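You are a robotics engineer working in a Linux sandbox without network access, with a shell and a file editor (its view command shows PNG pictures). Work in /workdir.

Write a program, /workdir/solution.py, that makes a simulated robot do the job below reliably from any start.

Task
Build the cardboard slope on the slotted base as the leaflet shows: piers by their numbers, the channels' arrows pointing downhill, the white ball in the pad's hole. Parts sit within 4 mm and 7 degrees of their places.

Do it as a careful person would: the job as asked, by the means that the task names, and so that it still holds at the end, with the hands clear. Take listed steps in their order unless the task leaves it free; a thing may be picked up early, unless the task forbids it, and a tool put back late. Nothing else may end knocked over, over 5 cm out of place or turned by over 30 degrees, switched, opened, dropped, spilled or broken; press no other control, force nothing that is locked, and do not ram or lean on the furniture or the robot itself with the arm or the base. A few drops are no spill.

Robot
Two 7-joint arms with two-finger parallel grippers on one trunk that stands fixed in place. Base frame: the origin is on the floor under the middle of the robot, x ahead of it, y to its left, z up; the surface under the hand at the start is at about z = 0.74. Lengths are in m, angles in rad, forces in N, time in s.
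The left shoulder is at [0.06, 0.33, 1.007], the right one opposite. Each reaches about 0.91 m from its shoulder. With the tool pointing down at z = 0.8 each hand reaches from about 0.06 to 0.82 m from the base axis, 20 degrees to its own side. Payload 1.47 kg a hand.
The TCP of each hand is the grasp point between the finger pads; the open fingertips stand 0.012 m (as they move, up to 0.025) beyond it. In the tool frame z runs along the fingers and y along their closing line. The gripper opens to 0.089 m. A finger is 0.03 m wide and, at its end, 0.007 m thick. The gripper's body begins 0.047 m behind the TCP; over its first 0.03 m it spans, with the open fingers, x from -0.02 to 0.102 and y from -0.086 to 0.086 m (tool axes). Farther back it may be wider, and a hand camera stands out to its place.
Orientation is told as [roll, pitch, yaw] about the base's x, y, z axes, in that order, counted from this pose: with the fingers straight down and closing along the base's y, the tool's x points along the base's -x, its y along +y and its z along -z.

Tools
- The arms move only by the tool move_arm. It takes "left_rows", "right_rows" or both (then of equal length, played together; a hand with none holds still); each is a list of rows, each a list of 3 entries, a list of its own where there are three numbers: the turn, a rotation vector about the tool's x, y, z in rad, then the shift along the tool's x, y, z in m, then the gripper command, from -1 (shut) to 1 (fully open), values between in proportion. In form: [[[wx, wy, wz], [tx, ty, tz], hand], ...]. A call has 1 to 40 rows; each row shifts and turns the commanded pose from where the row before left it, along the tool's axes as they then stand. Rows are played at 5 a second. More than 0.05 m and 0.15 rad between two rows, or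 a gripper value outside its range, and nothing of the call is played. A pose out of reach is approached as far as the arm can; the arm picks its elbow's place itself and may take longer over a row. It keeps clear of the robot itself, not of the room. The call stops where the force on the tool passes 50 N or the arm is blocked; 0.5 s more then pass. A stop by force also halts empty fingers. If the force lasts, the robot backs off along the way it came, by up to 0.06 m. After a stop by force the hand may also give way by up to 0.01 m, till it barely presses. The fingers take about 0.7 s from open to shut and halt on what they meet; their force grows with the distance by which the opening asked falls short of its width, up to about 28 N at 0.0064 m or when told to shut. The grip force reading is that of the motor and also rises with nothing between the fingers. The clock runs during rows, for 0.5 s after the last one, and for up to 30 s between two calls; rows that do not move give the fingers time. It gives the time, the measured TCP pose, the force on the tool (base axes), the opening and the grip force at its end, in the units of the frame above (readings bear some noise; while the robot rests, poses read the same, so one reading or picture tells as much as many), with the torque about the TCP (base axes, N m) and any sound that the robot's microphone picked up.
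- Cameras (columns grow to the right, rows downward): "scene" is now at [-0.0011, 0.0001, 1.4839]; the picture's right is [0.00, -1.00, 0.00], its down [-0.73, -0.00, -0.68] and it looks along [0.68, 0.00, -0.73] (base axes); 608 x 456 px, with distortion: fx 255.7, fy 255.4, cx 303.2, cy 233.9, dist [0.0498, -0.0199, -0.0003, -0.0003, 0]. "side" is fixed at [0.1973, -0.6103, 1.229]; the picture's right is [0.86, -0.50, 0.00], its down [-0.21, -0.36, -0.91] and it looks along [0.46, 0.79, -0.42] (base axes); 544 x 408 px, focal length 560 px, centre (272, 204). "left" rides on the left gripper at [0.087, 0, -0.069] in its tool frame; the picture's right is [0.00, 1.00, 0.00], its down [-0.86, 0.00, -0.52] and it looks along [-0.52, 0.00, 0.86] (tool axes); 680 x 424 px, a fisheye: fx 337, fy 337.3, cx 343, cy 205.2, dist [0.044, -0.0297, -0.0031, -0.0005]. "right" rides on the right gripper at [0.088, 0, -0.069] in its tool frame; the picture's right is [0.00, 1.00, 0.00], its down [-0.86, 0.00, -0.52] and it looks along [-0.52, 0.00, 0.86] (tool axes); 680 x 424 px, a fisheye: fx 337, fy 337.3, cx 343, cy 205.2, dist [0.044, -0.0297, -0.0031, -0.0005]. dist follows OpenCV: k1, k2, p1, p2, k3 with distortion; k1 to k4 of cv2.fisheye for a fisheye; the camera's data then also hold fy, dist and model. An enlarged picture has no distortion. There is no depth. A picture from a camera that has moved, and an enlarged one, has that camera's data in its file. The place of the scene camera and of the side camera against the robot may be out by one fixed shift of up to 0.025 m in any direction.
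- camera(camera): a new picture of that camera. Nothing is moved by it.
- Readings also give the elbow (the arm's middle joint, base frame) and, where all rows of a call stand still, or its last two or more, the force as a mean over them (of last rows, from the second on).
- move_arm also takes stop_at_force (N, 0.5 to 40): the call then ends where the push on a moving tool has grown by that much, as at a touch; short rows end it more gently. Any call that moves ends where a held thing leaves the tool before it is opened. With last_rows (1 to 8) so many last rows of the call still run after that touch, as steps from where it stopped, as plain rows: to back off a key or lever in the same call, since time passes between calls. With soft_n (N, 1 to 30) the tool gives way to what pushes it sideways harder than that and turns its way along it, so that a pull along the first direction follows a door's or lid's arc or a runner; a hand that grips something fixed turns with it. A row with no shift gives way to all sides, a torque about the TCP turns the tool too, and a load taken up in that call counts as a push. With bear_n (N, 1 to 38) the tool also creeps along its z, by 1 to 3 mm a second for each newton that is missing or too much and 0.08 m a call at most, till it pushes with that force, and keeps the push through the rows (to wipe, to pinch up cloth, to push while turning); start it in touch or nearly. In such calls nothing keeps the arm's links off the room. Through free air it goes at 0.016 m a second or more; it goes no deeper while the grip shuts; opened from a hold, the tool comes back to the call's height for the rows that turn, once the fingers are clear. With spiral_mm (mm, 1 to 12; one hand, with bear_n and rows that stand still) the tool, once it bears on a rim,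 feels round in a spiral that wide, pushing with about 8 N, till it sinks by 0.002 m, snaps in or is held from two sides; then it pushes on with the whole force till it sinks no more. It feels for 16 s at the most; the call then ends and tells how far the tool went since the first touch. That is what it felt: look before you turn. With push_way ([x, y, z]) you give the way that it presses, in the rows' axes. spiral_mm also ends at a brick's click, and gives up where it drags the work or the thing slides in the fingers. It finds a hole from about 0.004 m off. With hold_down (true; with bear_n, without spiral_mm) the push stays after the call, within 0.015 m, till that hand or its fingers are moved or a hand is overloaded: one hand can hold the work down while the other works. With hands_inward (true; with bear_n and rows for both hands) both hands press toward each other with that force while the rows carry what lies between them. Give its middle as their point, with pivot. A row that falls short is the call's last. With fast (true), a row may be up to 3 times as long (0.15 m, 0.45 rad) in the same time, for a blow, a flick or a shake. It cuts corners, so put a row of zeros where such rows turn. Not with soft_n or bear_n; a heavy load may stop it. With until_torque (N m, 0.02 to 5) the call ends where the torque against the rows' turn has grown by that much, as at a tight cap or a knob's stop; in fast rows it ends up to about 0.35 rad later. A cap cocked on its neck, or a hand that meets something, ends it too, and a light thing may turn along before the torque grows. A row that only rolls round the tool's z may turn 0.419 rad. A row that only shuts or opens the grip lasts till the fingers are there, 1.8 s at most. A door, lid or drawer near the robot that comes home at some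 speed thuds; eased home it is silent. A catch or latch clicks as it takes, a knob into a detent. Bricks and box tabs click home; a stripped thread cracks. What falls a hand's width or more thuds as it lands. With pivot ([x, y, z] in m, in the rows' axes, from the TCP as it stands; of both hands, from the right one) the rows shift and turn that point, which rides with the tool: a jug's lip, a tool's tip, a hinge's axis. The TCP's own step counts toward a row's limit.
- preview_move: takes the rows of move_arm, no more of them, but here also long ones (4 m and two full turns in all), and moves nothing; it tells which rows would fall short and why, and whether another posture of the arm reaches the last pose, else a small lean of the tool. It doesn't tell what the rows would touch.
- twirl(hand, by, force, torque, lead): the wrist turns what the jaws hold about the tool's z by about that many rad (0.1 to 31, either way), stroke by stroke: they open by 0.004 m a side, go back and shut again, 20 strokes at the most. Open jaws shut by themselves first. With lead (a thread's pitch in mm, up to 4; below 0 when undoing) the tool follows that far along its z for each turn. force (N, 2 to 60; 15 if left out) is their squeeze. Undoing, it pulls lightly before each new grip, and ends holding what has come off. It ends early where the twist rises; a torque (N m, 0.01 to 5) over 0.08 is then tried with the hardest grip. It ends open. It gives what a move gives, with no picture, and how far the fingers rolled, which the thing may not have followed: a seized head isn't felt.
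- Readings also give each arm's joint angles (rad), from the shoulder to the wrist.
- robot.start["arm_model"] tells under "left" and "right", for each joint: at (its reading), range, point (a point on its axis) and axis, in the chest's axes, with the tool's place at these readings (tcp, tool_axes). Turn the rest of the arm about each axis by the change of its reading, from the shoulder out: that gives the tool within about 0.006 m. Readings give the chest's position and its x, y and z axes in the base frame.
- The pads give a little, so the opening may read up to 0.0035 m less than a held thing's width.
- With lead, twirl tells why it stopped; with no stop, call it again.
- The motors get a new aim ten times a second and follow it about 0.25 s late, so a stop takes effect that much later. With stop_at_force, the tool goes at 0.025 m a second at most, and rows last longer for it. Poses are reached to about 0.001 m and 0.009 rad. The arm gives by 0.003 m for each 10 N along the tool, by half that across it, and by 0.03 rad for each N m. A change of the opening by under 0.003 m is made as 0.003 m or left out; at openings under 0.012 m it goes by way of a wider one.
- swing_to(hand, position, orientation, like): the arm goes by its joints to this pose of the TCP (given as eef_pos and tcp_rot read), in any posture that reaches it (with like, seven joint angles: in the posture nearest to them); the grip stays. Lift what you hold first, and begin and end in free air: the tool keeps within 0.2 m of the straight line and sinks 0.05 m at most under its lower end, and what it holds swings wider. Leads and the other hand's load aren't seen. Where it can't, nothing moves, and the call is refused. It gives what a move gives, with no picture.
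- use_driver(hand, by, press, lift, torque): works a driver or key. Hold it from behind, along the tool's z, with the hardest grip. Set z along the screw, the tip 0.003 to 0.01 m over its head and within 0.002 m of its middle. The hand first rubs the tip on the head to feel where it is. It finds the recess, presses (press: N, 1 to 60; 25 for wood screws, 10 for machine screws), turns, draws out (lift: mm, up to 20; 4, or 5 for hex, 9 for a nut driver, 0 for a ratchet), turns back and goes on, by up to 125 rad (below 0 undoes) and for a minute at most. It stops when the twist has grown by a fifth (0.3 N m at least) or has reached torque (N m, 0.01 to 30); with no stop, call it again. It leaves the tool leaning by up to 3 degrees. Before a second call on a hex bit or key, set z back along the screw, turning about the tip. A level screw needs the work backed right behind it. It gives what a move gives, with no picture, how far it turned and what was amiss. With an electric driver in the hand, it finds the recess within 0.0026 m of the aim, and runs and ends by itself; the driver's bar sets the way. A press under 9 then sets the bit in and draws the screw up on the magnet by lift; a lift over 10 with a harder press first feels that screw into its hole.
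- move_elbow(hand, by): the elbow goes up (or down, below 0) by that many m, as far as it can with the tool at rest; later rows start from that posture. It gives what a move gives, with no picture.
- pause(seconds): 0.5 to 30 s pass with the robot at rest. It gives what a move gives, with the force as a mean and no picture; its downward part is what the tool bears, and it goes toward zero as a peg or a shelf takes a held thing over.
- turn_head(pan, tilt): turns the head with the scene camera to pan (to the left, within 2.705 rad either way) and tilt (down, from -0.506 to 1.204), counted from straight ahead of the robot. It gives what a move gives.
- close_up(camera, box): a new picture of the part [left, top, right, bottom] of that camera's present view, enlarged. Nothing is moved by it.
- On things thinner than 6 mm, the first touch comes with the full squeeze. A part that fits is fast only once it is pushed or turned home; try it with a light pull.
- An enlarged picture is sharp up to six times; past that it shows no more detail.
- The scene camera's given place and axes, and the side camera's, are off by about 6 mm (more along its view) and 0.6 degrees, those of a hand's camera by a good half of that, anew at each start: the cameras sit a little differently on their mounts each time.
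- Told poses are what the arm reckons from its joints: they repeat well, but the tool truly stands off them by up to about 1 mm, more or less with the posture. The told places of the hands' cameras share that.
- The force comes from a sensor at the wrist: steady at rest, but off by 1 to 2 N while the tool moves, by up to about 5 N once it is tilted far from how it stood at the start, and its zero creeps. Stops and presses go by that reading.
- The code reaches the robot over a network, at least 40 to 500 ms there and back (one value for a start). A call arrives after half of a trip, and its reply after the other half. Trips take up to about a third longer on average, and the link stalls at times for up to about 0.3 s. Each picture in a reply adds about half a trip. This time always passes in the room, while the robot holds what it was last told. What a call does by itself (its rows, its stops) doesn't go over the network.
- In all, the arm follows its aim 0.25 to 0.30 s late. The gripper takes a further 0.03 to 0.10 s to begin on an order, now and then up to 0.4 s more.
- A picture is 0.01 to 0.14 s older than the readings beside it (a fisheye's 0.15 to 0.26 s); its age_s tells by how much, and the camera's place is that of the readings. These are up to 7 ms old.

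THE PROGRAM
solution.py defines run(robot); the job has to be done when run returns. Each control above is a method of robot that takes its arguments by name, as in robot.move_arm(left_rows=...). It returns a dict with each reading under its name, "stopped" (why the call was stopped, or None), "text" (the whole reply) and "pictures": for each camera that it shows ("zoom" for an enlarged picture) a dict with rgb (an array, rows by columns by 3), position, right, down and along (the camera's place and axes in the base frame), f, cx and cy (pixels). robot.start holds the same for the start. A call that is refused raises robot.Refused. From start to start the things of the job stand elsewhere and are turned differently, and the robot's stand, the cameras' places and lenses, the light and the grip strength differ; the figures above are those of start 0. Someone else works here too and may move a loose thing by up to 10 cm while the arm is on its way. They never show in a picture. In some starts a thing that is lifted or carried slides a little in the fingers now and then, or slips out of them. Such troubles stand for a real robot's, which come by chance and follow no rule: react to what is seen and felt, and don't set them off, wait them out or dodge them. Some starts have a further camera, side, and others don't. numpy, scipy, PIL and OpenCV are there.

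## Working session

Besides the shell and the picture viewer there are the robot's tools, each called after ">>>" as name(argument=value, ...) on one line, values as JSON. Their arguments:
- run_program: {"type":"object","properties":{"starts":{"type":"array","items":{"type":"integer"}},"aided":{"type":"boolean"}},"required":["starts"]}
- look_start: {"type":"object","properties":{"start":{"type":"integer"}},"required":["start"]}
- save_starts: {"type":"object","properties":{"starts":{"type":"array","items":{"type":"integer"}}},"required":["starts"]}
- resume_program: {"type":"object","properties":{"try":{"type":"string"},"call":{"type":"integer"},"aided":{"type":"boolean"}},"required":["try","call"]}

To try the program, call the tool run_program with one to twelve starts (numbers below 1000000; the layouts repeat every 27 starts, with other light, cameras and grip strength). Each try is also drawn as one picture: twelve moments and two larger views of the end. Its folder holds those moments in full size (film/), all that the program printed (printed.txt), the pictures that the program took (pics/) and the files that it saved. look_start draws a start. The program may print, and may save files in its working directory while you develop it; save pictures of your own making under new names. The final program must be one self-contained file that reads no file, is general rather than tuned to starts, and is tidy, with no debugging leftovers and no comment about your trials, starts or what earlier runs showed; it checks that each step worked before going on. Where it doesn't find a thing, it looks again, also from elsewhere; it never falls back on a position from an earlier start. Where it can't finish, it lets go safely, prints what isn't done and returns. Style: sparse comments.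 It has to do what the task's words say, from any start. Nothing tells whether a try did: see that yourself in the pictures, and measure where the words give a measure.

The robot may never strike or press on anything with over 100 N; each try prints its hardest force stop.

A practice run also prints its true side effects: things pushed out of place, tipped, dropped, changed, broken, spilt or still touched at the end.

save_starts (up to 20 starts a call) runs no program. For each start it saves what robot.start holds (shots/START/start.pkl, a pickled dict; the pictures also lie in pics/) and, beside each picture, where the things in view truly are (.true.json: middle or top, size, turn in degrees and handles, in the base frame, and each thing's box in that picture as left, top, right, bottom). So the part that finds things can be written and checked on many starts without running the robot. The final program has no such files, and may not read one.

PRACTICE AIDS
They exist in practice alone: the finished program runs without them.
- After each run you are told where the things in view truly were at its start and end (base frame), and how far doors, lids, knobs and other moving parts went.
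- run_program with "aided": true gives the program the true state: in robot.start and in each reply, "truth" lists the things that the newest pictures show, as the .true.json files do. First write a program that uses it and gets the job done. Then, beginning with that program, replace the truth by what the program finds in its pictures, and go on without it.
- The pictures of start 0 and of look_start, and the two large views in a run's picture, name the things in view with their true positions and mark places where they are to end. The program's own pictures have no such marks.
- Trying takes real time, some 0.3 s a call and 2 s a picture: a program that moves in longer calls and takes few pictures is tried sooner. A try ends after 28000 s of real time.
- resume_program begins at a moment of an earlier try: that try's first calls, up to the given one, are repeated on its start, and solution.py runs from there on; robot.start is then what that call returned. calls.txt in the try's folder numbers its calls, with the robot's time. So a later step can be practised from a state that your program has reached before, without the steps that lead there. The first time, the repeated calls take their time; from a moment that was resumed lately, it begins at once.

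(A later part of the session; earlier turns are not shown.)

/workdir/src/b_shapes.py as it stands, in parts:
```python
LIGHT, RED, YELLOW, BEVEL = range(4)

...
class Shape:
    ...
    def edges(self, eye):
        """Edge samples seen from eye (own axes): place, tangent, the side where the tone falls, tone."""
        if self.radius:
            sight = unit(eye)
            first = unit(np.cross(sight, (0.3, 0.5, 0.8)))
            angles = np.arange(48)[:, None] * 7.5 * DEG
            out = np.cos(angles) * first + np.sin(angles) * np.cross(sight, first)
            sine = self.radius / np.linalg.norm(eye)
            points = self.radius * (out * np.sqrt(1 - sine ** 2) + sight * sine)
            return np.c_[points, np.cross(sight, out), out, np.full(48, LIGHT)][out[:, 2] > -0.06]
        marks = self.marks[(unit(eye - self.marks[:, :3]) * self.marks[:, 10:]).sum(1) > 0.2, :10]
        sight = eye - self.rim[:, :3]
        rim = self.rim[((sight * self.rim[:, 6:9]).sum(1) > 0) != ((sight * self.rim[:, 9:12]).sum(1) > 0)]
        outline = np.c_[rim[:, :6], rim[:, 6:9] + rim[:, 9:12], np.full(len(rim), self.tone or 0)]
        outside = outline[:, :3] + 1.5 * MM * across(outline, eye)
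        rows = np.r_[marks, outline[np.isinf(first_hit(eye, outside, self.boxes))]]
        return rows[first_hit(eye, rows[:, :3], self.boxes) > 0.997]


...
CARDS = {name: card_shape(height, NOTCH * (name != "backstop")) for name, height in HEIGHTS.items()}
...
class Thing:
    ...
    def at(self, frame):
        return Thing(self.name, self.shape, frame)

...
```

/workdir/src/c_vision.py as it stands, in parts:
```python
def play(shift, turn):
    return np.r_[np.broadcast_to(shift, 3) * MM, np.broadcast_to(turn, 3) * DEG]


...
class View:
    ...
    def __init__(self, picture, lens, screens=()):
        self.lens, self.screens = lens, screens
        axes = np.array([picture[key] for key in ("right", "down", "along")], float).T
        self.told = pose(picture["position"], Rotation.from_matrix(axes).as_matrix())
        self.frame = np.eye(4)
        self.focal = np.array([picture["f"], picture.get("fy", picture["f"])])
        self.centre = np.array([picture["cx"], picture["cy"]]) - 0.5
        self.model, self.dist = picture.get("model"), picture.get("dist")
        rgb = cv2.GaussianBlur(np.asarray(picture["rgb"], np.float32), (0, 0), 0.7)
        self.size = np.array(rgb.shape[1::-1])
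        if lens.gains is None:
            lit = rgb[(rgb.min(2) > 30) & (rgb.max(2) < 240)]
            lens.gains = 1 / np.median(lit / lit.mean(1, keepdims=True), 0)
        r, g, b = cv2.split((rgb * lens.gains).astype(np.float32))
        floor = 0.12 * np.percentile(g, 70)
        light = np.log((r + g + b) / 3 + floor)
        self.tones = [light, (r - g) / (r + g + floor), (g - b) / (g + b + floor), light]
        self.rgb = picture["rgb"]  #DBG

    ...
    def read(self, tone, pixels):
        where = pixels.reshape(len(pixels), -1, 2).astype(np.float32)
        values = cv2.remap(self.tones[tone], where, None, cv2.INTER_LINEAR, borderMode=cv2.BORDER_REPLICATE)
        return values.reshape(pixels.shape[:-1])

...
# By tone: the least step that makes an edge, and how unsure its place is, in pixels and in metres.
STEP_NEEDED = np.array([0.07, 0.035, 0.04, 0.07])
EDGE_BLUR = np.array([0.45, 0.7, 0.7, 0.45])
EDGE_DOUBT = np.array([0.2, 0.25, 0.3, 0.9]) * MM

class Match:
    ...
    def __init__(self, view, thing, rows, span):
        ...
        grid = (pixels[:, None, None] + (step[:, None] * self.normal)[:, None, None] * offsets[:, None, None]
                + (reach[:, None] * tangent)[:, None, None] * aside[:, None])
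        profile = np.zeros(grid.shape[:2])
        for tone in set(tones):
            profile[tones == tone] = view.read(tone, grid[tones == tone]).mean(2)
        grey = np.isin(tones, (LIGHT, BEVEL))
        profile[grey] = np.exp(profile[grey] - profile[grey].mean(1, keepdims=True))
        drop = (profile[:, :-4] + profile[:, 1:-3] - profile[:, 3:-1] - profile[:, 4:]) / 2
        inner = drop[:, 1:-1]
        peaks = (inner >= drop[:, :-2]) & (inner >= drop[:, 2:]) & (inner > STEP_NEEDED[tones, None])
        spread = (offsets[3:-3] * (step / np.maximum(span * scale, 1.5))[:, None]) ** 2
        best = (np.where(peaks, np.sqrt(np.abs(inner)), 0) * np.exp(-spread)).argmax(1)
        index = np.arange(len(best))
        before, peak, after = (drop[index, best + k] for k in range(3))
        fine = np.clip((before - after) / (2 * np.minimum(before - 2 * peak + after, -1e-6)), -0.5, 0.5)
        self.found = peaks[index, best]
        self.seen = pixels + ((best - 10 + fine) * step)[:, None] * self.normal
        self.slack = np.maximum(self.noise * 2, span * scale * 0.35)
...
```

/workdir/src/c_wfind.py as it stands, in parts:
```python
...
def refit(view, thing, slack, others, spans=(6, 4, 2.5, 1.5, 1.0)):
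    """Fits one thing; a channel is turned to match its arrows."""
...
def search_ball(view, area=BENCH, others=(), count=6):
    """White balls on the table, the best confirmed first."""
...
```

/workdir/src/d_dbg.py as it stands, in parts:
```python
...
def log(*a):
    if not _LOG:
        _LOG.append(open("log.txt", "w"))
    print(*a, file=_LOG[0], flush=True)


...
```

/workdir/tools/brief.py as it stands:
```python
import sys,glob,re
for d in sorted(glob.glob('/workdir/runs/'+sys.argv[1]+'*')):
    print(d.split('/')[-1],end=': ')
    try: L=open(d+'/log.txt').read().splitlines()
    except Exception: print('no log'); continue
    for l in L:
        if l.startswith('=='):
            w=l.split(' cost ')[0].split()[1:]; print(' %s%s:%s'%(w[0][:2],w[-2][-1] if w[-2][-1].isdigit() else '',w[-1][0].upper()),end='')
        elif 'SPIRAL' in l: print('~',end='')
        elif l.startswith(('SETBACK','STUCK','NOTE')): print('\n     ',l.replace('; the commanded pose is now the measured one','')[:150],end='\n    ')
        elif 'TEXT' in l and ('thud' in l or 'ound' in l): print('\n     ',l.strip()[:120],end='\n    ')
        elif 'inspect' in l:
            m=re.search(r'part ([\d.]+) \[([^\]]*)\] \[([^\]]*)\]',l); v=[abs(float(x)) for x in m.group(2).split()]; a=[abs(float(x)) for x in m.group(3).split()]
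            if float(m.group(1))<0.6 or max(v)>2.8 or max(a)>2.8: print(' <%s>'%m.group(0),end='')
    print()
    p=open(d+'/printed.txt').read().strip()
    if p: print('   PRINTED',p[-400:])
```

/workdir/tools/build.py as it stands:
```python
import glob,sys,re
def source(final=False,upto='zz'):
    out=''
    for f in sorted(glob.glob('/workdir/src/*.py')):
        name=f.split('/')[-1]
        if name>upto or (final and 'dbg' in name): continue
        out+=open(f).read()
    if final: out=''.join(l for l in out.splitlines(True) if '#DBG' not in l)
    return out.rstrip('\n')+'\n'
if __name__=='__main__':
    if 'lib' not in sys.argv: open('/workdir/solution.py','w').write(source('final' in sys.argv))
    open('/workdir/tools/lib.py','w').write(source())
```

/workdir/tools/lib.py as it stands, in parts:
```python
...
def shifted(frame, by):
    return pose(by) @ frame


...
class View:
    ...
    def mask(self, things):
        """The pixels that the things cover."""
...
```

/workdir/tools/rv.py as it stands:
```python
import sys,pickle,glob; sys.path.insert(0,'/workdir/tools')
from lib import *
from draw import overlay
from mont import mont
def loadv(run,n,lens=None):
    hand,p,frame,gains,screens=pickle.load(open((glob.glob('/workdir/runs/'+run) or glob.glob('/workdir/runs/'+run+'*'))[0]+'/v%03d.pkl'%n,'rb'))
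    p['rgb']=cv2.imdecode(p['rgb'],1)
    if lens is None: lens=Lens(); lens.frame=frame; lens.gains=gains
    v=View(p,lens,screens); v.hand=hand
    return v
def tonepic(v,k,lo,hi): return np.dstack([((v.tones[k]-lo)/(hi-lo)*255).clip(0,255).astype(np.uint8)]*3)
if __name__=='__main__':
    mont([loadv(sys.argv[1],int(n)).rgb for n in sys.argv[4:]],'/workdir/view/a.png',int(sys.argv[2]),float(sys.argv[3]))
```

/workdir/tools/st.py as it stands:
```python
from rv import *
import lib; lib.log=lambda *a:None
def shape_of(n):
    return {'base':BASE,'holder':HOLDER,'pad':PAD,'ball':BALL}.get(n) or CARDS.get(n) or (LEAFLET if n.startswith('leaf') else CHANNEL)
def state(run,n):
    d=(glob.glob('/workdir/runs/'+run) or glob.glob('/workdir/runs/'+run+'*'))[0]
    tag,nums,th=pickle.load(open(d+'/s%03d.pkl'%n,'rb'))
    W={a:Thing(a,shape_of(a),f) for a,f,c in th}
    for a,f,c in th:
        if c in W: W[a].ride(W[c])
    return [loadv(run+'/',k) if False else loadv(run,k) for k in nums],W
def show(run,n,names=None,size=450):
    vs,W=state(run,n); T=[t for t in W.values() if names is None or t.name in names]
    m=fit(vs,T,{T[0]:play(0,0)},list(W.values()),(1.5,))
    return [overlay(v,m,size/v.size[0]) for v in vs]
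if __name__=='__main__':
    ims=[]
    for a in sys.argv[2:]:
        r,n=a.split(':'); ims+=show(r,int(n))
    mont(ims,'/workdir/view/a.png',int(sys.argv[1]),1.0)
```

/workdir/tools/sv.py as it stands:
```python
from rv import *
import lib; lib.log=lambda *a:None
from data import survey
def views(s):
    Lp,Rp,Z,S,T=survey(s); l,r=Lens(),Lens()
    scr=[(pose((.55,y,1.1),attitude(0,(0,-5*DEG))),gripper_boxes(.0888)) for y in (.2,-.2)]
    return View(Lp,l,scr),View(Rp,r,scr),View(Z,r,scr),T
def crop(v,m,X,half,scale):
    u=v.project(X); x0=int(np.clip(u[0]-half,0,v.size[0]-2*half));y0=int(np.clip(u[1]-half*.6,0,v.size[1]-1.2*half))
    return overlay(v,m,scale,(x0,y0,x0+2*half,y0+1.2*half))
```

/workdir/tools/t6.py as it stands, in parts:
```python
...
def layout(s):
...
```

>>> run_program(starts=[3,7,9], aided=true)

```text
start 3: the program ran to its end; ended at 420 s after 222 calls; force stops 0; side effects: none; picture: runs/016_start3/film.png
truly, at the start (base frame, m): card pier middle [0.68, 0.157, 0.798], turned -96.0 degrees; card pier middle [0.693, 0.276, 0.79], turned -96.0 degrees; card pier middle [0.676, 0.117, 0.776], turned -96.0 degrees; card pier middle [0.689, 0.236, 0.769], turned -96.0 degrees; card backstop middle [0.684, 0.196, 0.776], turned -96.0 degrees; card channel middle [0.634, -0.033, 0.749], turned 90.0 degrees; card channel middle [0.714, -0.054, 0.749], turned -90.0 degrees; target pad middle [0.636, -0.243, 0.748], turned -99.0 degrees; white ball middle [0.785, -0.21, 0.749], turned -22.0 degrees; metal spacer middle [0.576, -0.398, 0.76], turned -90.0 degrees; orange ball middle [0.532, -0.422, 0.755], turned 90.0 degrees; metal spacer middle [0.624, -0.398, 0.76], turned -90.0 degrees; ball rest middle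 [0.724, -0.265, 0.745], turned -90.0 degrees; metal spacer middle [0.576, -0.446, 0.76], turned -90.0 degrees; orange ball middle [0.532, -0.47, 0.755], turned 90.0 degrees; metal spacer middle [0.624, -0.446, 0.76], turned -90.0 degrees
truly, at the end (base frame, m): card pier middle [0.559, 0.199, 0.798], turned -90.0 degrees; card pier middle [0.559, 0.089, 0.79], turned -90.0 degrees; card pier middle [0.559, 0.04, 0.776], turned -90.0 degrees; card pier middle [0.675, 0.235, 0.777], turned -96.0 degrees; card backstop middle [0.559, -0.155, 0.776], turned -90.0 degrees; card channel middle [0.559, 0.141, 0.836], turned -90.0 degrees; card channel middle [0.558, -0.017, 0.791], turned -90.0 degrees; target pad middle [0.558, -0.119, 0.766], turned -90.0 degrees; white ball middle [0.558, -0.119, 0.781], turned -114.0 degrees; orange ball middle [0.532, -0.422, 0.755], turned 90.0 degrees; metal spacer middle [0.576, -0.398, 0.76], turned -90.0 degrees; orange ball middle [0.532, -0.47, 0.755], turned 90.0 degrees; metal spacer middle [0.576, -0.446, 0.76], turned -90.0 degrees; metal spacer middle [0.576, -0.494, 0.76], turned -90.0 degrees; metal spacer middle [0.624, -0.398, 0.76], turned -90.0 degrees; metal spacer middle [0.624, -0.446, 0.76], turned -90.0 degrees

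start 7: the program ran to its end; ended at 393 s after 214 calls; force stops 0; side effects: none; picture: runs/016_start7/film.png
truly, at the start (base frame, m): card pier middle [0.696, 0.078, 0.798], turned -77.0 degrees; card pier middle [0.669, 0.195, 0.79], turned -77.0 degrees; card pier middle [0.705, 0.039, 0.776], turned -77.0 degrees; card pier middle [0.678, 0.156, 0.769], turned -77.0 degrees; card backstop middle [0.687, 0.117, 0.776], turned -77.0 degrees; card channel middle [0.658, -0.122, 0.749], turned -95.0 degrees; card channel middle [0.719, -0.14, 0.749], turned -85.0 degrees; target pad middle [0.567, -0.233, 0.748], turned -158.0 degrees; white ball middle [0.644, -0.287, 0.749], turned -15.0 degrees; metal spacer middle [0.576, -0.398, 0.76], turned -90.0 degrees; orange ball middle [0.532, -0.422, 0.755], turned 90.0 degrees; metal spacer middle [0.624, -0.398, 0.76], turned -90.0 degrees; metal spacer middle [0.576, -0.446, 0.76], turned -90.0 degrees; orange ball middle [0.532, -0.47, 0.755], turned 90.0 degrees; metal spacer middle [0.624, -0.446, 0.76], turned -90.0 degrees; ball rest middle [0.724, -0.265, 0.745], turned -90.0 degrees
truly, at the end (base frame, m): card pier middle [0.558, 0.2, 0.798], turned -90.0 degrees; card pier middle [0.559, 0.09, 0.79], turned -90.0 degrees; card pier middle [0.559, 0.04, 0.776], turned -90.0 degrees; card pier middle [0.56, -0.07, 0.769], turned -90.0 degrees; card backstop middle [0.559, -0.155, 0.776], turned -90.0 degrees; card channel middle [0.559, 0.145, 0.836], turned -90.0 degrees; card channel middle [0.559, -0.016, 0.793], turned -90.0 degrees; target pad middle [0.559, -0.118, 0.766], turned 180.0 degrees; white ball middle [0.559, -0.118, 0.781], turned 1.0 degrees; orange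 ball middle [0.532, -0.422, 0.755], turned 90.0 degrees; metal spacer middle [0.576, -0.398, 0.76], turned -90.0 degrees; orange ball middle [0.532, -0.47, 0.755], turned 90.0 degrees; metal spacer middle [0.576, -0.446, 0.76], turned -90.0 degrees; metal spacer middle [0.624, -0.398, 0.76], turned -90.0 degrees; metal spacer middle [0.576, -0.494, 0.76], turned -90.0 degrees; metal spacer middle [0.624, -0.446, 0.76], turned -90.0 degrees

start 9: the program ran to its end; ended at 468 s after 243 calls; force stops 0; side effects: none; picture: runs/016_start9/film.png
truly, at the start (base frame, m): card pier middle [0.675, 0.196, 0.798], turned -110.0 degrees; card pier middle [0.716, 0.309, 0.79], turned -110.0 degrees; card pier middle [0.662, 0.159, 0.776], turned -110.0 degrees; card pier middle [0.703, 0.272, 0.769], turned -110.0 degrees; card backstop middle [0.689, 0.234, 0.776], turned -110.0 degrees; card channel middle [0.646, -0.029, 0.749], turned -93.0 degrees; card channel middle [0.721, -0.019, 0.749], turned -83.0 degrees; target pad middle [0.601, -0.172, 0.748], turned 135.0 degrees; white ball middle [0.763, -0.226, 0.749], turned -73.0 degrees; metal spacer middle [0.576, -0.298, 0.76], turned -90.0 degrees; orange ball middle [0.532, -0.322, 0.755], turned 90.0 degrees; metal spacer middle [0.624, -0.298, 0.76], turned -90.0 degrees; metal spacer middle [0.576, -0.346, 0.76], turned -90.0 degrees; orange ball middle [0.532, -0.37, 0.755], turned 90.0 degrees; ball rest middle [0.724, -0.165, 0.745], turned -90.0 degrees; metal spacer middle [0.624, -0.346, 0.76], turned -90.0 degrees
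truly, at the end (base frame, m): card pier middle [0.559, 0.3, 0.798], turned -90.0 degrees; card pier middle [0.559, 0.19, 0.79], turned -90.0 degrees; card pier middle [0.559, 0.14, 0.776], turned -90.0 degrees; card pier middle [0.559, 0.03, 0.769], turned -90.0 degrees; card backstop middle [0.559, -0.055, 0.776], turned -90.0 degrees; card channel middle [0.559, 0.085, 0.793], turned -90.0 degrees; card channel middle [0.559, 0.245, 0.836], turned -90.0 degrees; target pad middle [0.558, -0.017, 0.766], turned 180.0 degrees; white ball middle [0.763, -0.226, 0.749], turned -73.0 degrees; orange ball middle [0.532, -0.37, 0.755], turned 90.0 degrees; orange ball middle [0.532, -0.322, 0.755], turned 90.0 degrees; metal spacer middle [0.576, -0.394, 0.76], turned -90.0 degrees; metal spacer middle [0.576, -0.346, 0.76], turned -90.0 degrees; metal spacer middle [0.576, -0.442, 0.76], turned -90.0 degrees; metal spacer middle [0.576, -0.298, 0.76], turned -90.0 degrees; peg board middle [0.579, -0.37, 0.749], turned -90.0 degrees
```

```bash
cd /workdir; python tools/brief.py 016; python - <<'E'
import re
last={}
for l in open('/workdir/runs/016_start3/log.txt'):
    m=re.match(r'    (#\d+) \d+s (\w) (\[.*?\]) y(\S+) l(\[.*?\]).* J\[(.*?)\]',l)
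    if m:
        J=[float(x) for x in m.group(6).split()]
        if m.group(2)=='r' and max(abs(a-b) for a,b in zip(J,last.get(m.group(2),[9]*7)))>0.25:
            print(m.group(1),m.group(2),m.group(3),m.group(4),m.group(5),J); last[m.group(2)]=J
E
```

```text
016_start3:  pi1:L pi2:L pi3:L pi4:L
      SETBACK pier 4 the left arm was stopped: stopped in row 7 (left hand): the held thing left the tool
    
      STUCK card lost
     pa:R ba:L~ <part 0.75 [-3.5  0.4  0.1] [ 1.2  1.6 -2.4]>
      NOTE badly seated backstop 0.7473684210526316 [1.4 2.5 1.9] [0.5 3.6 2.6]
     lo:R
      SETBACK lower channel the lower channel isn't where it was
     lo:R <part 0.96 [ 1.9  1.3 -5.3] [ 0.8 -2.1 -0.1]> up:R ba:R
016_start7:  pi1:L pi2:L pi3:L pi4:L pa:R~ <part 0.99 [ 0.7 -2.2  3.6] [-0.3 -0.6 -0.8]> ba:L~ lo:R up:R ba:R
016_start9:  pi1:L~ pi2:L pi3:L pi4:L~ pa:R~ <part 1.00 [-0.5 -0.1  3.8] [ 0.4 -0.7 -0.3]> ba:L~ lo:R up:L ba:R
      SETBACK ball the ball isn't where it was
     ba:R
      SETBACK ball the ball isn't where it was
     ba:R
      SETBACK ball the ball isn't where it was
     ba:R
      SETBACK ball the ball isn't where it was
     ba:R
      SETBACK ball the ball isn't where it was
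    
      STUCK the ball won't go into its place
    
#1 r [ 442.  -137.4 1099.9] 0.0 [ 0.  -0.1] [0.9, -0.2, -0.4, 1.8, -0.1, 1.5, -2.6]
#3 r [ 550.5 -200.3 1099.6] 0.1 [-0.2 -5. ] [0.5, 0.0, -0.2, 1.6, -0.0, 1.4, -2.9]
#8 r [560.6 -47.8 951.3] -90.4 [-0.1 -0.1] [0.6, 0.4, -0.2, 1.6, 0.1, 1.2, -1.1]
#10 r [560.1 -47.4 951.3] 179.8 [ 0.2 -0. ] [0.8, 0.4, -0.4, 1.6, 0.2, 1.2, 0.4]
#12 r [559.9 -47.6 951.1] 90.0 [0.2 0. ] [1.0, 0.4, -0.6, 1.6, 0.3, 1.2, 1.9]
#14 r [ 548.9 -200.  1102.2] 0.1 [ 0.2 -4.9] [0.5, 0.0, -0.3, 1.6, -0.0, 1.4, -2.9]
#20 r [ 469.5 -268.6 1062.3] 89.9 [15.1  0.1] [0.3, -0.2, -0.2, 2.0, 0.2, 1.3, 1.6]
#99 r [ 468.8 -450.2 1062.2] 90.1 [15.1  0.1] [0.1, -0.1, -0.5, 1.9, 0.2, 1.5, 1.2]
#109 r [ 468.9 -179.3 1062.2] 90.0 [15.   0.1] [0.3, -0.2, -0.1, 2.0, 0.3, 1.3, 1.7]
#116 r [ 634.9 -240.7  882.4] 81.3 [0.2 0.5] [0.3, 0.5, -0.1, 1.7, 0.1, 1.0, 1.8]
#130 r [ 558.1 -118.9  788.8] 90.1 [0.3 0.8] [0.4, 0.5, -0.0, 1.9, 0.0, 0.7, 1.9]
#134 r [ 469.5 -532.9 1059.7] 90.2 [14.9  0.3] [-0.1, 0.0, -0.5, 1.7, 0.2, 1.5, 1.0]
#158 r [712.  -73.4 881.3] -89.3 [15.9  0.5] [0.2, 0.9, 0.1, 1.1, 0.2, 1.2, -1.3]
#163 r [ 548.6 -199.5 1059.2] -10.0 [ 0.1 -4.8] [0.0, 0.0, 0.2, 1.8, -0.0, 1.3, -2.7]
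#167 r [ 722.6 -147.4  878.4] -90.1 [0.3 0.3] [0.2, 0.9, 0.1, 1.0, -0.0, 1.3, -1.3]
#175 r [555.6 -31.8 834.6] -90.1 [8.2 0.3] [0.4, 0.5, 0.2, 1.8, 0.1, 0.8, -1.1]
#184 r [630.7 -31.4 888.1] 90.0 [0.2 0.3] [0.7, 0.7, -0.4, 1.3, 0.3, 1.2, 1.9]
#193 r [556.7 141.8 883.9] -90.2 [7.9 0.1] [0.6, 0.8, 0.2, 1.2, -0.1, 1.1, -0.8]
#203 r [ 778.8 -209.   894.8] 180.0 [ -0.2 -21.8] [0.3, 0.7, -0.2, 1.4, 0.1, 0.7, 0.2]
#212 r [ 554.4 -121.7  821. ] 89.9 [0.3 0.3] [0.8, 0.4, -0.4, 1.9, 0.2, 0.8, 1.8]
#222 r [ 465.5 -378.9 1060.3] 89.9 [14.8  0.1] [0.6, -0.3, -0.7, 2.0, 0.1, 1.4, 1.4]
```

```bash
cd /workdir; grep -A8 "== ball" runs/016_start9/log.txt | head -12 | cut -c1-150; grep -B3 -A12 "SETBACK pier" runs/016_start3/log.txt | cut -c1-130 ; grep -B3 "NOTE" runs/016_start3/log.txt | cut -c1-200; grep -h "ready\|  down\|SPIRAL\|==" runs/016_start9/log.txt | cut -c1-60
```

```text
== ball right cost 6.8 grip [ 0.6 -0.4 20.6] [180.  12. 150.] open 33
    #197 371s l [ 470.1  340.6 1059.9] y-89.8 l[-14.8   0.1] w88.8/0 F[-0.4  0.2  0. ] e0.35 J[ 0.1 -0.2 -0.3  2.   0.2  1.4  1.4]  
    #198 379s r [ 764.3 -226.   883.4] y-30.3 l[ -6.1 -10.7] w32.8/0 F[ 0.  -0.3  0.1] e-0.30 J[ 0.1  0.8  0.2  1.1 -0.3  1.  -2.3]  
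    #199 view 71 right
  confirm ball 1.0 [0.3 0.9 0. ] [0. 0. 0.] vs truth [0.6 1.8 0.5]
    #200 384s r [ 763.8 -226.4  791.6] y-30.3 l[ -6.2 -10.6] w32.8/0 F[ 0.2 -0.3  0. ] e-0.30 J[ 0.1  0.9  0.1  1.2 -0.3  0.9 -2.3] {'stop_at_force': 
    #201 view 72 right
  confirm ball 0.28 [ 0.9 -0.3  0. ] [0. 0. 0.] vs truth [1.5 1.5 0.5]
SETBACK ball the ball isn't where it was
--
== ball right cost 6.8 grip [ 0.6 -0.4 20.6] [180.  12. 150.] open 33
    #206 393s l [ 470.3  340.3 1059.5] y-89.8 l[-14.8   0.2] w88.8/0 F[-0.3 -0.2  0.5] e0.34 J[ 0.1 -0.2 -0.2  2.   0.2  1.4  1.4]  
    #107 184s l [687.2 236.6 804.6] y173.3 l[ 0.3 -0.3] w6.1/28 F[-0.4  0.   0.2] e0.30 J[ 0.1  0.7  0.   1.5 -0.   0.9  0. ]  
    #108 186s l [662.1 177.  910.3] y174.8 l[-0.  -0.2] w2.1/0 F[-0.3 -0.3  0. ] e0.28 J[ 0.2  0.6  0.   1.4 -0.   1.1  0.2]  stop
      TEXT stopped in row 7 (left hand): the held thing left the tool; the commanded pose is now the measured one
SETBACK pier 4 the left arm was stopped: stopped in row 7 (left hand): the held thing left the tool; the commanded pose is now the
    #109 188s r [ 468.9 -179.3 1062.2] y90.0 l[15.   0.1] w88.7/0 F[ 0.2  0.  -0.1] e-0.34 J[ 0.3 -0.2 -0.1  2.   0.3  1.3  1.7]  
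    #110 194s l [ 548.9  198.4 1060.2] y10.3 l[ 0.1 -4.9] w88.7/0 F[ 0.   0.  -0.1] e0.32 J[-0.1  0.   0.3  1.8 -0.   1.3 -2.7]  
    #111 view 42 left
TRUTH [{'name': 'card pier', 'centre': [0.559, 0.2, 0.798], 'size': [0.006, 0.052, 0.104], 'yaw': -90.0, 'tilt': 0, 'foot_top_z': 
    #112 195s r [ 468.9 -229.4 1062.7] y90.1 l[15.2  0. ] w88.7/0 F[-0.1 -0.1 -0.2] e-0.34 J[ 0.2 -0.2 -0.1  2.   0.2  1.3  1.6]  
    #113 197s l [ 418.7  147.9 1058.9] y-1.0 l[ 0.  -5.1] w88.7/0 F[-0.1 -0.4  0.4] e0.31 J[ 0.1 -0.4  0.4  2.1  0.1  1.3 -2.8]  
    #114 view 43 left
TRUTH [{'name': 'card pier', 'centre': [0.559, 0.2, 0.798], 'size': [0.006, 0.052, 0.104], 'yaw': -90.0, 'tilt': 0, 'foot_top_z': 
STUCK card lost
== pad right cost 2.0 grip [ 0.   0.  29.6] [180.   0. 180.] open 62
    #115 206s l [ 467.9  259.  1060. ] y-89.6 l[-15.2  -0.4] w88.7/0 F[-1.1 -0.9  0.1] e0.26 J[-0.8 -0.3  0.7  2.   0.5  1.4  1.4]
    #116 208s r [ 634.9 -240.7  882.4] y81.3 l[0.2 0.5] w61.9/0 F[ 0.3  0.1 -0.3] e-0.29 J[ 0.3  0.5 -0.1  1.7  0.1  1.   1.8]  
    #155 view 55 left
    #156 view 56 right
  inspect backstop base 0.55 [-0.1  0.2 -1.1] [0. 0. 0.] part 0.75 [-3.5  0.4  0.1] [ 1.2  1.6 -2.4] dev [-1.4  2.5  1.9] [ 0.5  3.6 -2.6] vs truth [0.  0.5 0.8]
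NOTE badly seated backstop 0.7473684210526316 [1.4 2.5 1.9] [0.5 3.6 2.6]
== pier 1 left cost 0.0 grip [ 0.   0.  88.8] [-180.    0.  
  ready [ 0.3  0.1 15.8] [ 0.2 -0.1  0.2]
  down [-0.3  0.5  9. ] [0.2 0.  0.2]
  SPIRAL [-0.7  0.  -0. ] [-0.2  0.   0.3]
== pier 2 left cost 0.1 grip [ 0.   0.  72.8] [-180.    0.  
  ready [ 0.2  0.4 15.6] [0.1 0.  0.1]
  down [-0.3  0.7 -0.1] [0.1 0.  0.1]
== pier 3 left cost 1.1 grip [ 0.   0.  51.8] [-180.    0.  
  ready [-0.5 -0.1 15.8] [0.3 0.  0.1]
  down [-0.3  0.   0.7] [0.2 0.1 0.1]
== pier 4 left cost 2.9 grip [ 0.   0.  41.8] [-180.    0.  
  ready [-0.3  0.  14.3] [ 0.2 -0.4 -0.4]
  down [-0.3 -0.3 10.2] [ 0.2 -0.4 -0.5]
  SPIRAL [ 0.1 -1.1  0.8] [ 0.4 -1.  -0.7]
== pad right cost 2.1 grip [ 0.   0.  29.6] [180.   0.  -0.]
  ready [ 0.1 -0.5  7.5] [-0.5  0.1  0.6]
  down [ 0.2 -0.6  3.1] [-0.4  0.1  0.4]
  SPIRAL [-0.6 -0.8 -3.7] [ 0.3 -0.2  0.3]
== backstop left cost 1.2 grip [ 0.   0.  60.8] [-180.    0.
  ready [ 0.3  0.5 15.4] [ 0.2 -0.4  0.3]
  down [0.6 0.1 8.6] [ 0.1 -0.4  0.1]
  SPIRAL [1.1 0.2 0.7] [-0.2  0.1 -0.5]
== lower channel right cost 0.1 grip [ 0.   0.  29.7] [180. 
  ready [-1.9 -0.7 12.6] [ 0.5  0.1 -0. ]
  down [-1.  -0.1  1.2] [ 0.5  0.  -0. ]
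== upper channel left cost 7.3 grip [-25.    0.   31.1] [180
  ready [-2.   0.3 12.4] [ 0.2  0.3 -0.1]
  down [0.1 0.4 1. ] [ 0.2  0.2 -0.1]
== ball right cost 6.8 grip [ 0.6 -0.4 20.6] [180.  12. 150.
== ball right cost 6.8 grip [ 0.6 -0.4 20.6] [180.  12. 150.
== ball right cost 6.8 grip [ 0.6 -0.4 20.6] [180.  12. 150.
== ball right cost 6.8 grip [ 0.6 -0.4 20.6] [180.  12. 150.
== ball right cost 6.8 grip [ 0.6 -0.4 20.6] [180.  12. 150.
```

```bash
cd /workdir; grep TRUTH runs/016_start3/log.txt | head -1 | sed 's/}, {/\n/g' | grep "0.675" | cut -c1-600; cd tools; python st.py 3 016_start9:72 016_start3:42 016_start3:43 016_start3:55  016_start9:55
```

```text
(no output)
```

View /workdir/view/a.png

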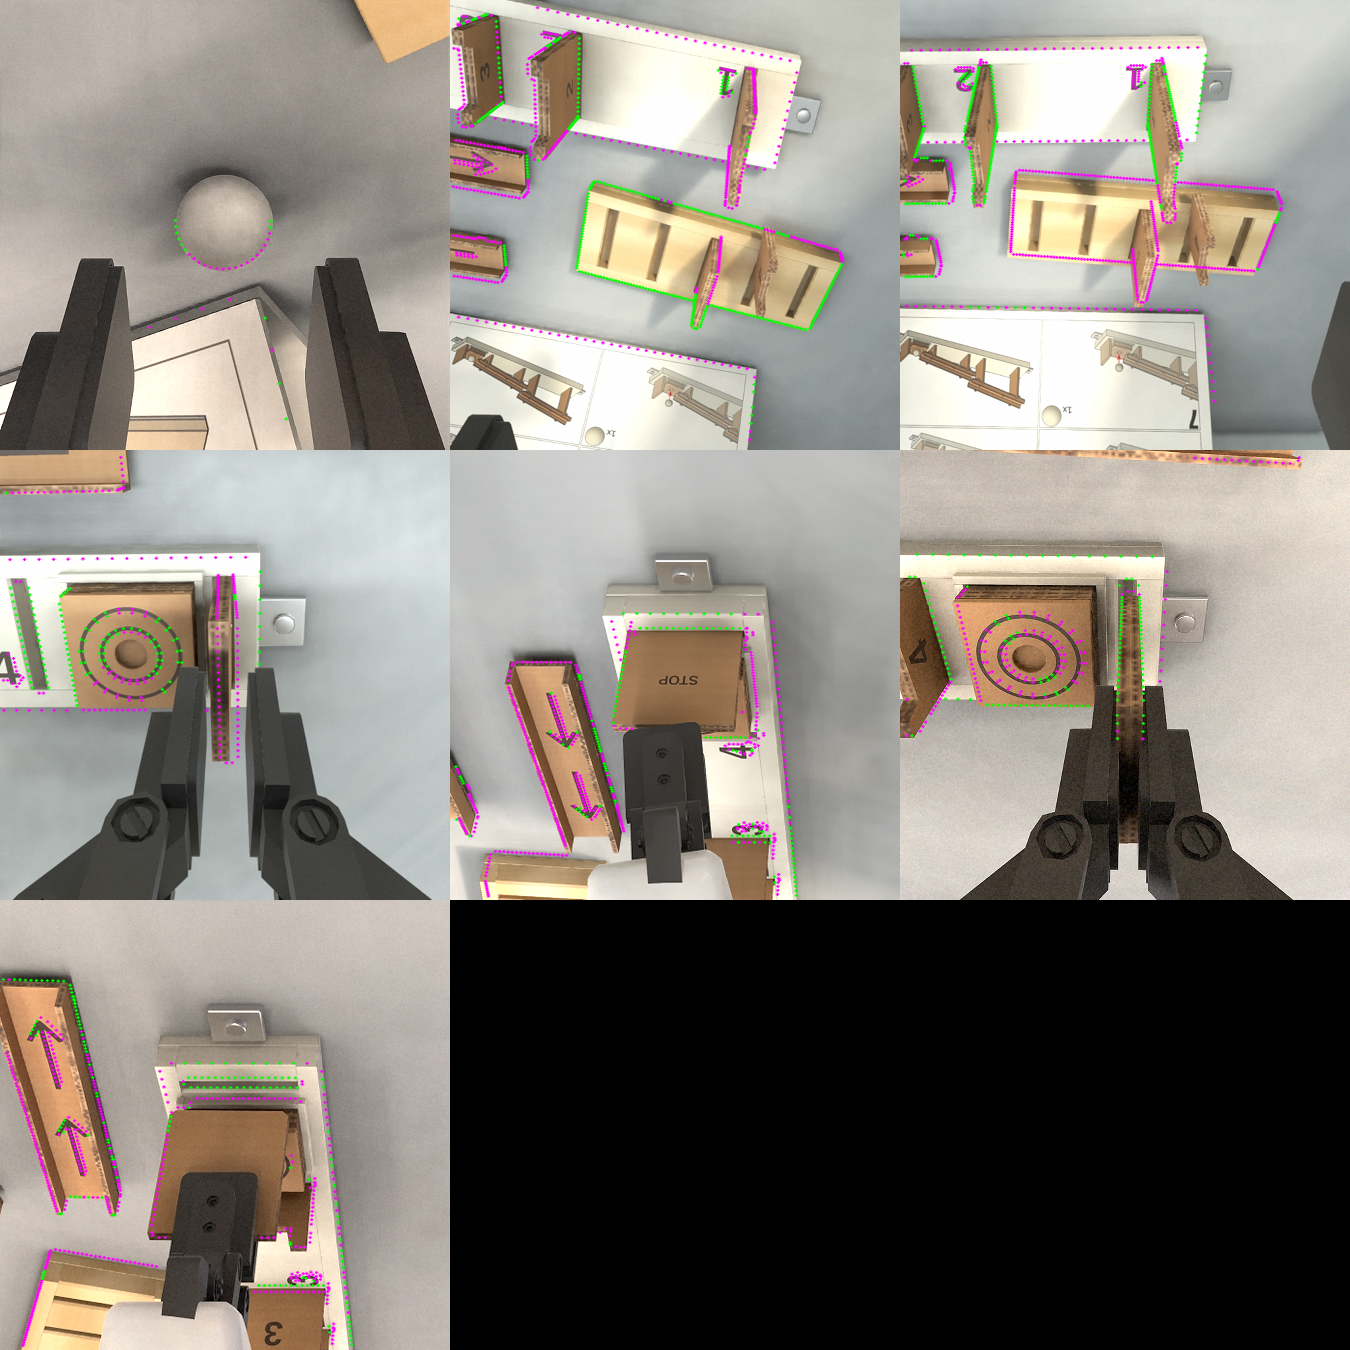

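```bash
cd /workdir; grep TRUTH runs/016_start3/log.txt | head -1 | sed 's/}, {/\n/g' | sed -n 4,5p | cut -c1-400; python - <<'E'
def sub(f,a,b):
    s=open(f).read(); assert s.count(a)==1,(f,a,s.count(a)); open(f,'w').write(s.replace(a,b))
sub('src/b_shapes.py','LIGHT, RED, YELLOW, BEVEL = range(4)','LIGHT, RED, YELLOW, BEVEL, EITHER = range(5)')
sub('src/b_shapes.py','np.full(48, LIGHT)]','np.full(48, EITHER)]')
sub('src/c_vision.py','(g + b + floor), light]','(g + b + floor), light, light]')
sub('src/c_vision.py','[0.07, 0.035, 0.04, 0.07]','[0.07, 0.035, 0.04, 0.07, 0.045]')
sub('src/c_vision.py','[0.45, 0.7, 0.7, 0.45]','[0.45, 0.7, 0.7, 0.45, 0.45]')
sub('src/c_vision.py','[0.2, 0.25, 0.3, 0.9]','[0.2, 0.25, 0.3, 0.9, 0.2]')
sub('src/c_vision.py','''        inner = drop[:, 1:-1]
''','''        drop[tones == EITHER] = np.abs(drop[tones == EITHER])
        inner = drop[:, 1:-1]
''')
E
python tools/build.py lib; cd tools; python - <<'E'
from st import *
from sv import views
for r,n in (('016_start9',71),('016_start9',72),('015_start2',66),('015_start2',67),('015_start6',66),('015_start6',67),('015_start1',72),('015_start1',73),('015_start1',74)):
    vs,W=state(r,n); out=[]
    for off in ((0,0),(.003,-.002),(0.02,0),(-.02,0.004),(0.01,.01)):
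        b=W['ball'].at(shifted(W['ball'].frame,(*off,0))); refit(vs[0],b,play((5,5,0),0),list(W.values()),(6,4,2,1.5,1))
        out.append('%.2f %s'%(b.fit,np.round((b.middle-W['ball'].middle)[:2]*1000,1)))
    print(r,n,out)
from t6 import layout
for s in range(27):
    VL,VR,VZ,T=views(s); W,cl=layout(s)
    o=search_ball(VR,others=[t for k,t in W.items() if k!='ball'])
    print(s,['%.2f%s'%(b.fit,'*'*int(np.linalg.norm(b.middle-W['ball'].middle)<.02)) for b in o],end='; ')
E
```

```text
'name': 'card pier', 'centre': [0.666, 0.237, 0.78], 'size': [0.006, 0.052, 0.045], 'yaw': -88.0, 'tilt': 8, 'foot_top_z': [0.755, 0.806]
'name': 'card backstop', 'centre': [0.684, 0.196, 0.776], 'size': [0.006, 0.052, 0.06], 'yaw': -97.0, 'tilt': 0, 'foot_top_z': [0.746, 0.806]}]
016_start9 71 ['1.00 [0.3 0.9]', '1.00 [0.3 0.9]', '0.24 [18.  -2.3]', '0.27 [-20.2   3.4]', '0.12 [19.2  3.8]']
016_start9 72 ['0.96 [ 0.6 -0.1]', '0.96 [ 0.6 -0.1]', '0.30 [22.3 -1. ]', '0.28 [-23.2   2.5]', '0.40 [16.6  8.6]']
015_start2 66 ['1.00 [-1.3  0.7]', '1.00 [-1.3  0.7]', '0.25 [20.3  0. ]', '0.00 [-20.   4.]', '0.07 [ 9.5 15.8]']
015_start2 67 ['0.85 [ 0.4 -0.3]', '0.85 [ 0.4 -0.3]', '0.23 [19.7  3.3]', '0.00 [-20.   4.]', '0.00 [10. 10.]']
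015_start6 66 ['1.00 [3.7 1.3]', '1.00 [3.7 1.3]', '0.04 [21.7 -0.7]', '0.08 [-14.8   5.1]', '1.00 [3.3 1.2]']
015_start6 67 ['0.81 [-0.3 -0.5]', '0.81 [-0.3 -0.5]', '0.05 [17.6  0.9]', '0.10 [-19.4   2. ]', '0.00 [10. 10.]']
015_start1 72 ['0.75 [-0.4 -0.6]', '0.75 [-0.4 -1.2]', '0.00 [20.  0.]', '0.00 [-20.   4.]', '0.35 [ 7.6 10.3]']
015_start1 73 ['0.65 [ 0.7 -1.8]', '0.65 [ 0.7 -2.4]', '0.00 [20.  0.]', '0.00 [-20.   4.]', '0.25 [15.   9.9]']
015_start1 74 ['1.00 [ 0.2 -0.1]', '1.00 [ 0.2 -0.6]', '0.40 [20.1 -0.2]', '0.40 [-21.5   0.2]', '0.15 [11.8 10.7]']
0 ['0.96*', '0.48', '0.28', '0.27']; 1 ['1.00*', '0.46']; 2 ['1.00*', '0.74', '0.72', '0.68', '0.50', '0.25']; 3 ['0.77*']; 4 ['1.00*']; 5 ['0.96*', '0.52']; 6 ['0.96*', '0.38']; 7 ['1.00*', '0.64', '0.61', '0.42']; 8 ['1.00*', '0.68', '0.45', '0.40']; 9 ['1.00*', '0.50']; 10 ['1.00*', '0.68', '0.57', '0.56', '0.54', '0.28']; 11 ['1.00*']; 12 ['1.00*', '0.60']; 13 ['0.92*', '0.05']; 14 ['1.00*', '0.20']; 15 ['1.00*', '0.46', '0.35', '0.08']; 16 ['1.00*', '0.15']; 17 ['0.96*', '0.60']; 18 ['0.92*', '0.79', '0.55', '0.52']; 19 ['1.00*', '0.81']; 20 ['1.00*', '0.58', '0.54']; 21 ['0.92*', '0.32']; 22 ['1.00*', '0.64', '0.57', '0.54', '0.35']; 23 ['1.00*', '0.40']; 24 ['0.96*', '0.52', '0.48']; 25 ['1.00*', '0.72', '0.05']; 26 ['1.00*', '0.72', '0.50', '0.46', '0.44', '0.42']; 
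```

```bash
cd /workdir/tools; python - <<'E'
from t6 import *
out=[]
for s in range(27):
    VL,VR,VZ,T=views(s); W,cl=layout(s); row=[]
    for V in (VL,VR):
        def tone(ts,minus=()):
            m=V.mask(ts).astype(bool)&~cv2.dilate(V.mask(minus),np.ones((7,7))).astype(bool); m=cv2.erode(m.astype(np.uint8),np.ones((5,5)))>0
            return np.percentile(V.tones[RED][m],[25,50,90]) if m.sum()>20 else np.full(3,np.nan)
        cs=[W[k] for k in CARDS]
        row+=[*tone([W['pad'],W['lower channel']])[:2],*tone(cs)[:2],*tone([W['holder']],cs)[1:]]
    out.append(row)
out=np.array(out); np.set_printoptions(precision=3)
print('pad/ch 25,50 | cards 25,50 | holder 50,90  (left, right)')
print(np.nanmin(out,0));print(np.nanmedian(out,0));print(np.nanmax(out,0))
E
```

```text
pad/ch 25,50 | cards 25,50 | holder 50,90  (left, right)
[0.114 0.134 0.079 0.098 0.082 0.099 0.095 0.129 0.104 0.159 0.003 0.082]
[0.134 0.141 0.124 0.146 0.087 0.105 0.132 0.138 0.155 0.166 0.085 0.099]
[0.149 0.156 0.147 0.172 0.095 0.113 0.145 0.151 0.163 0.172 0.095 0.109]
```

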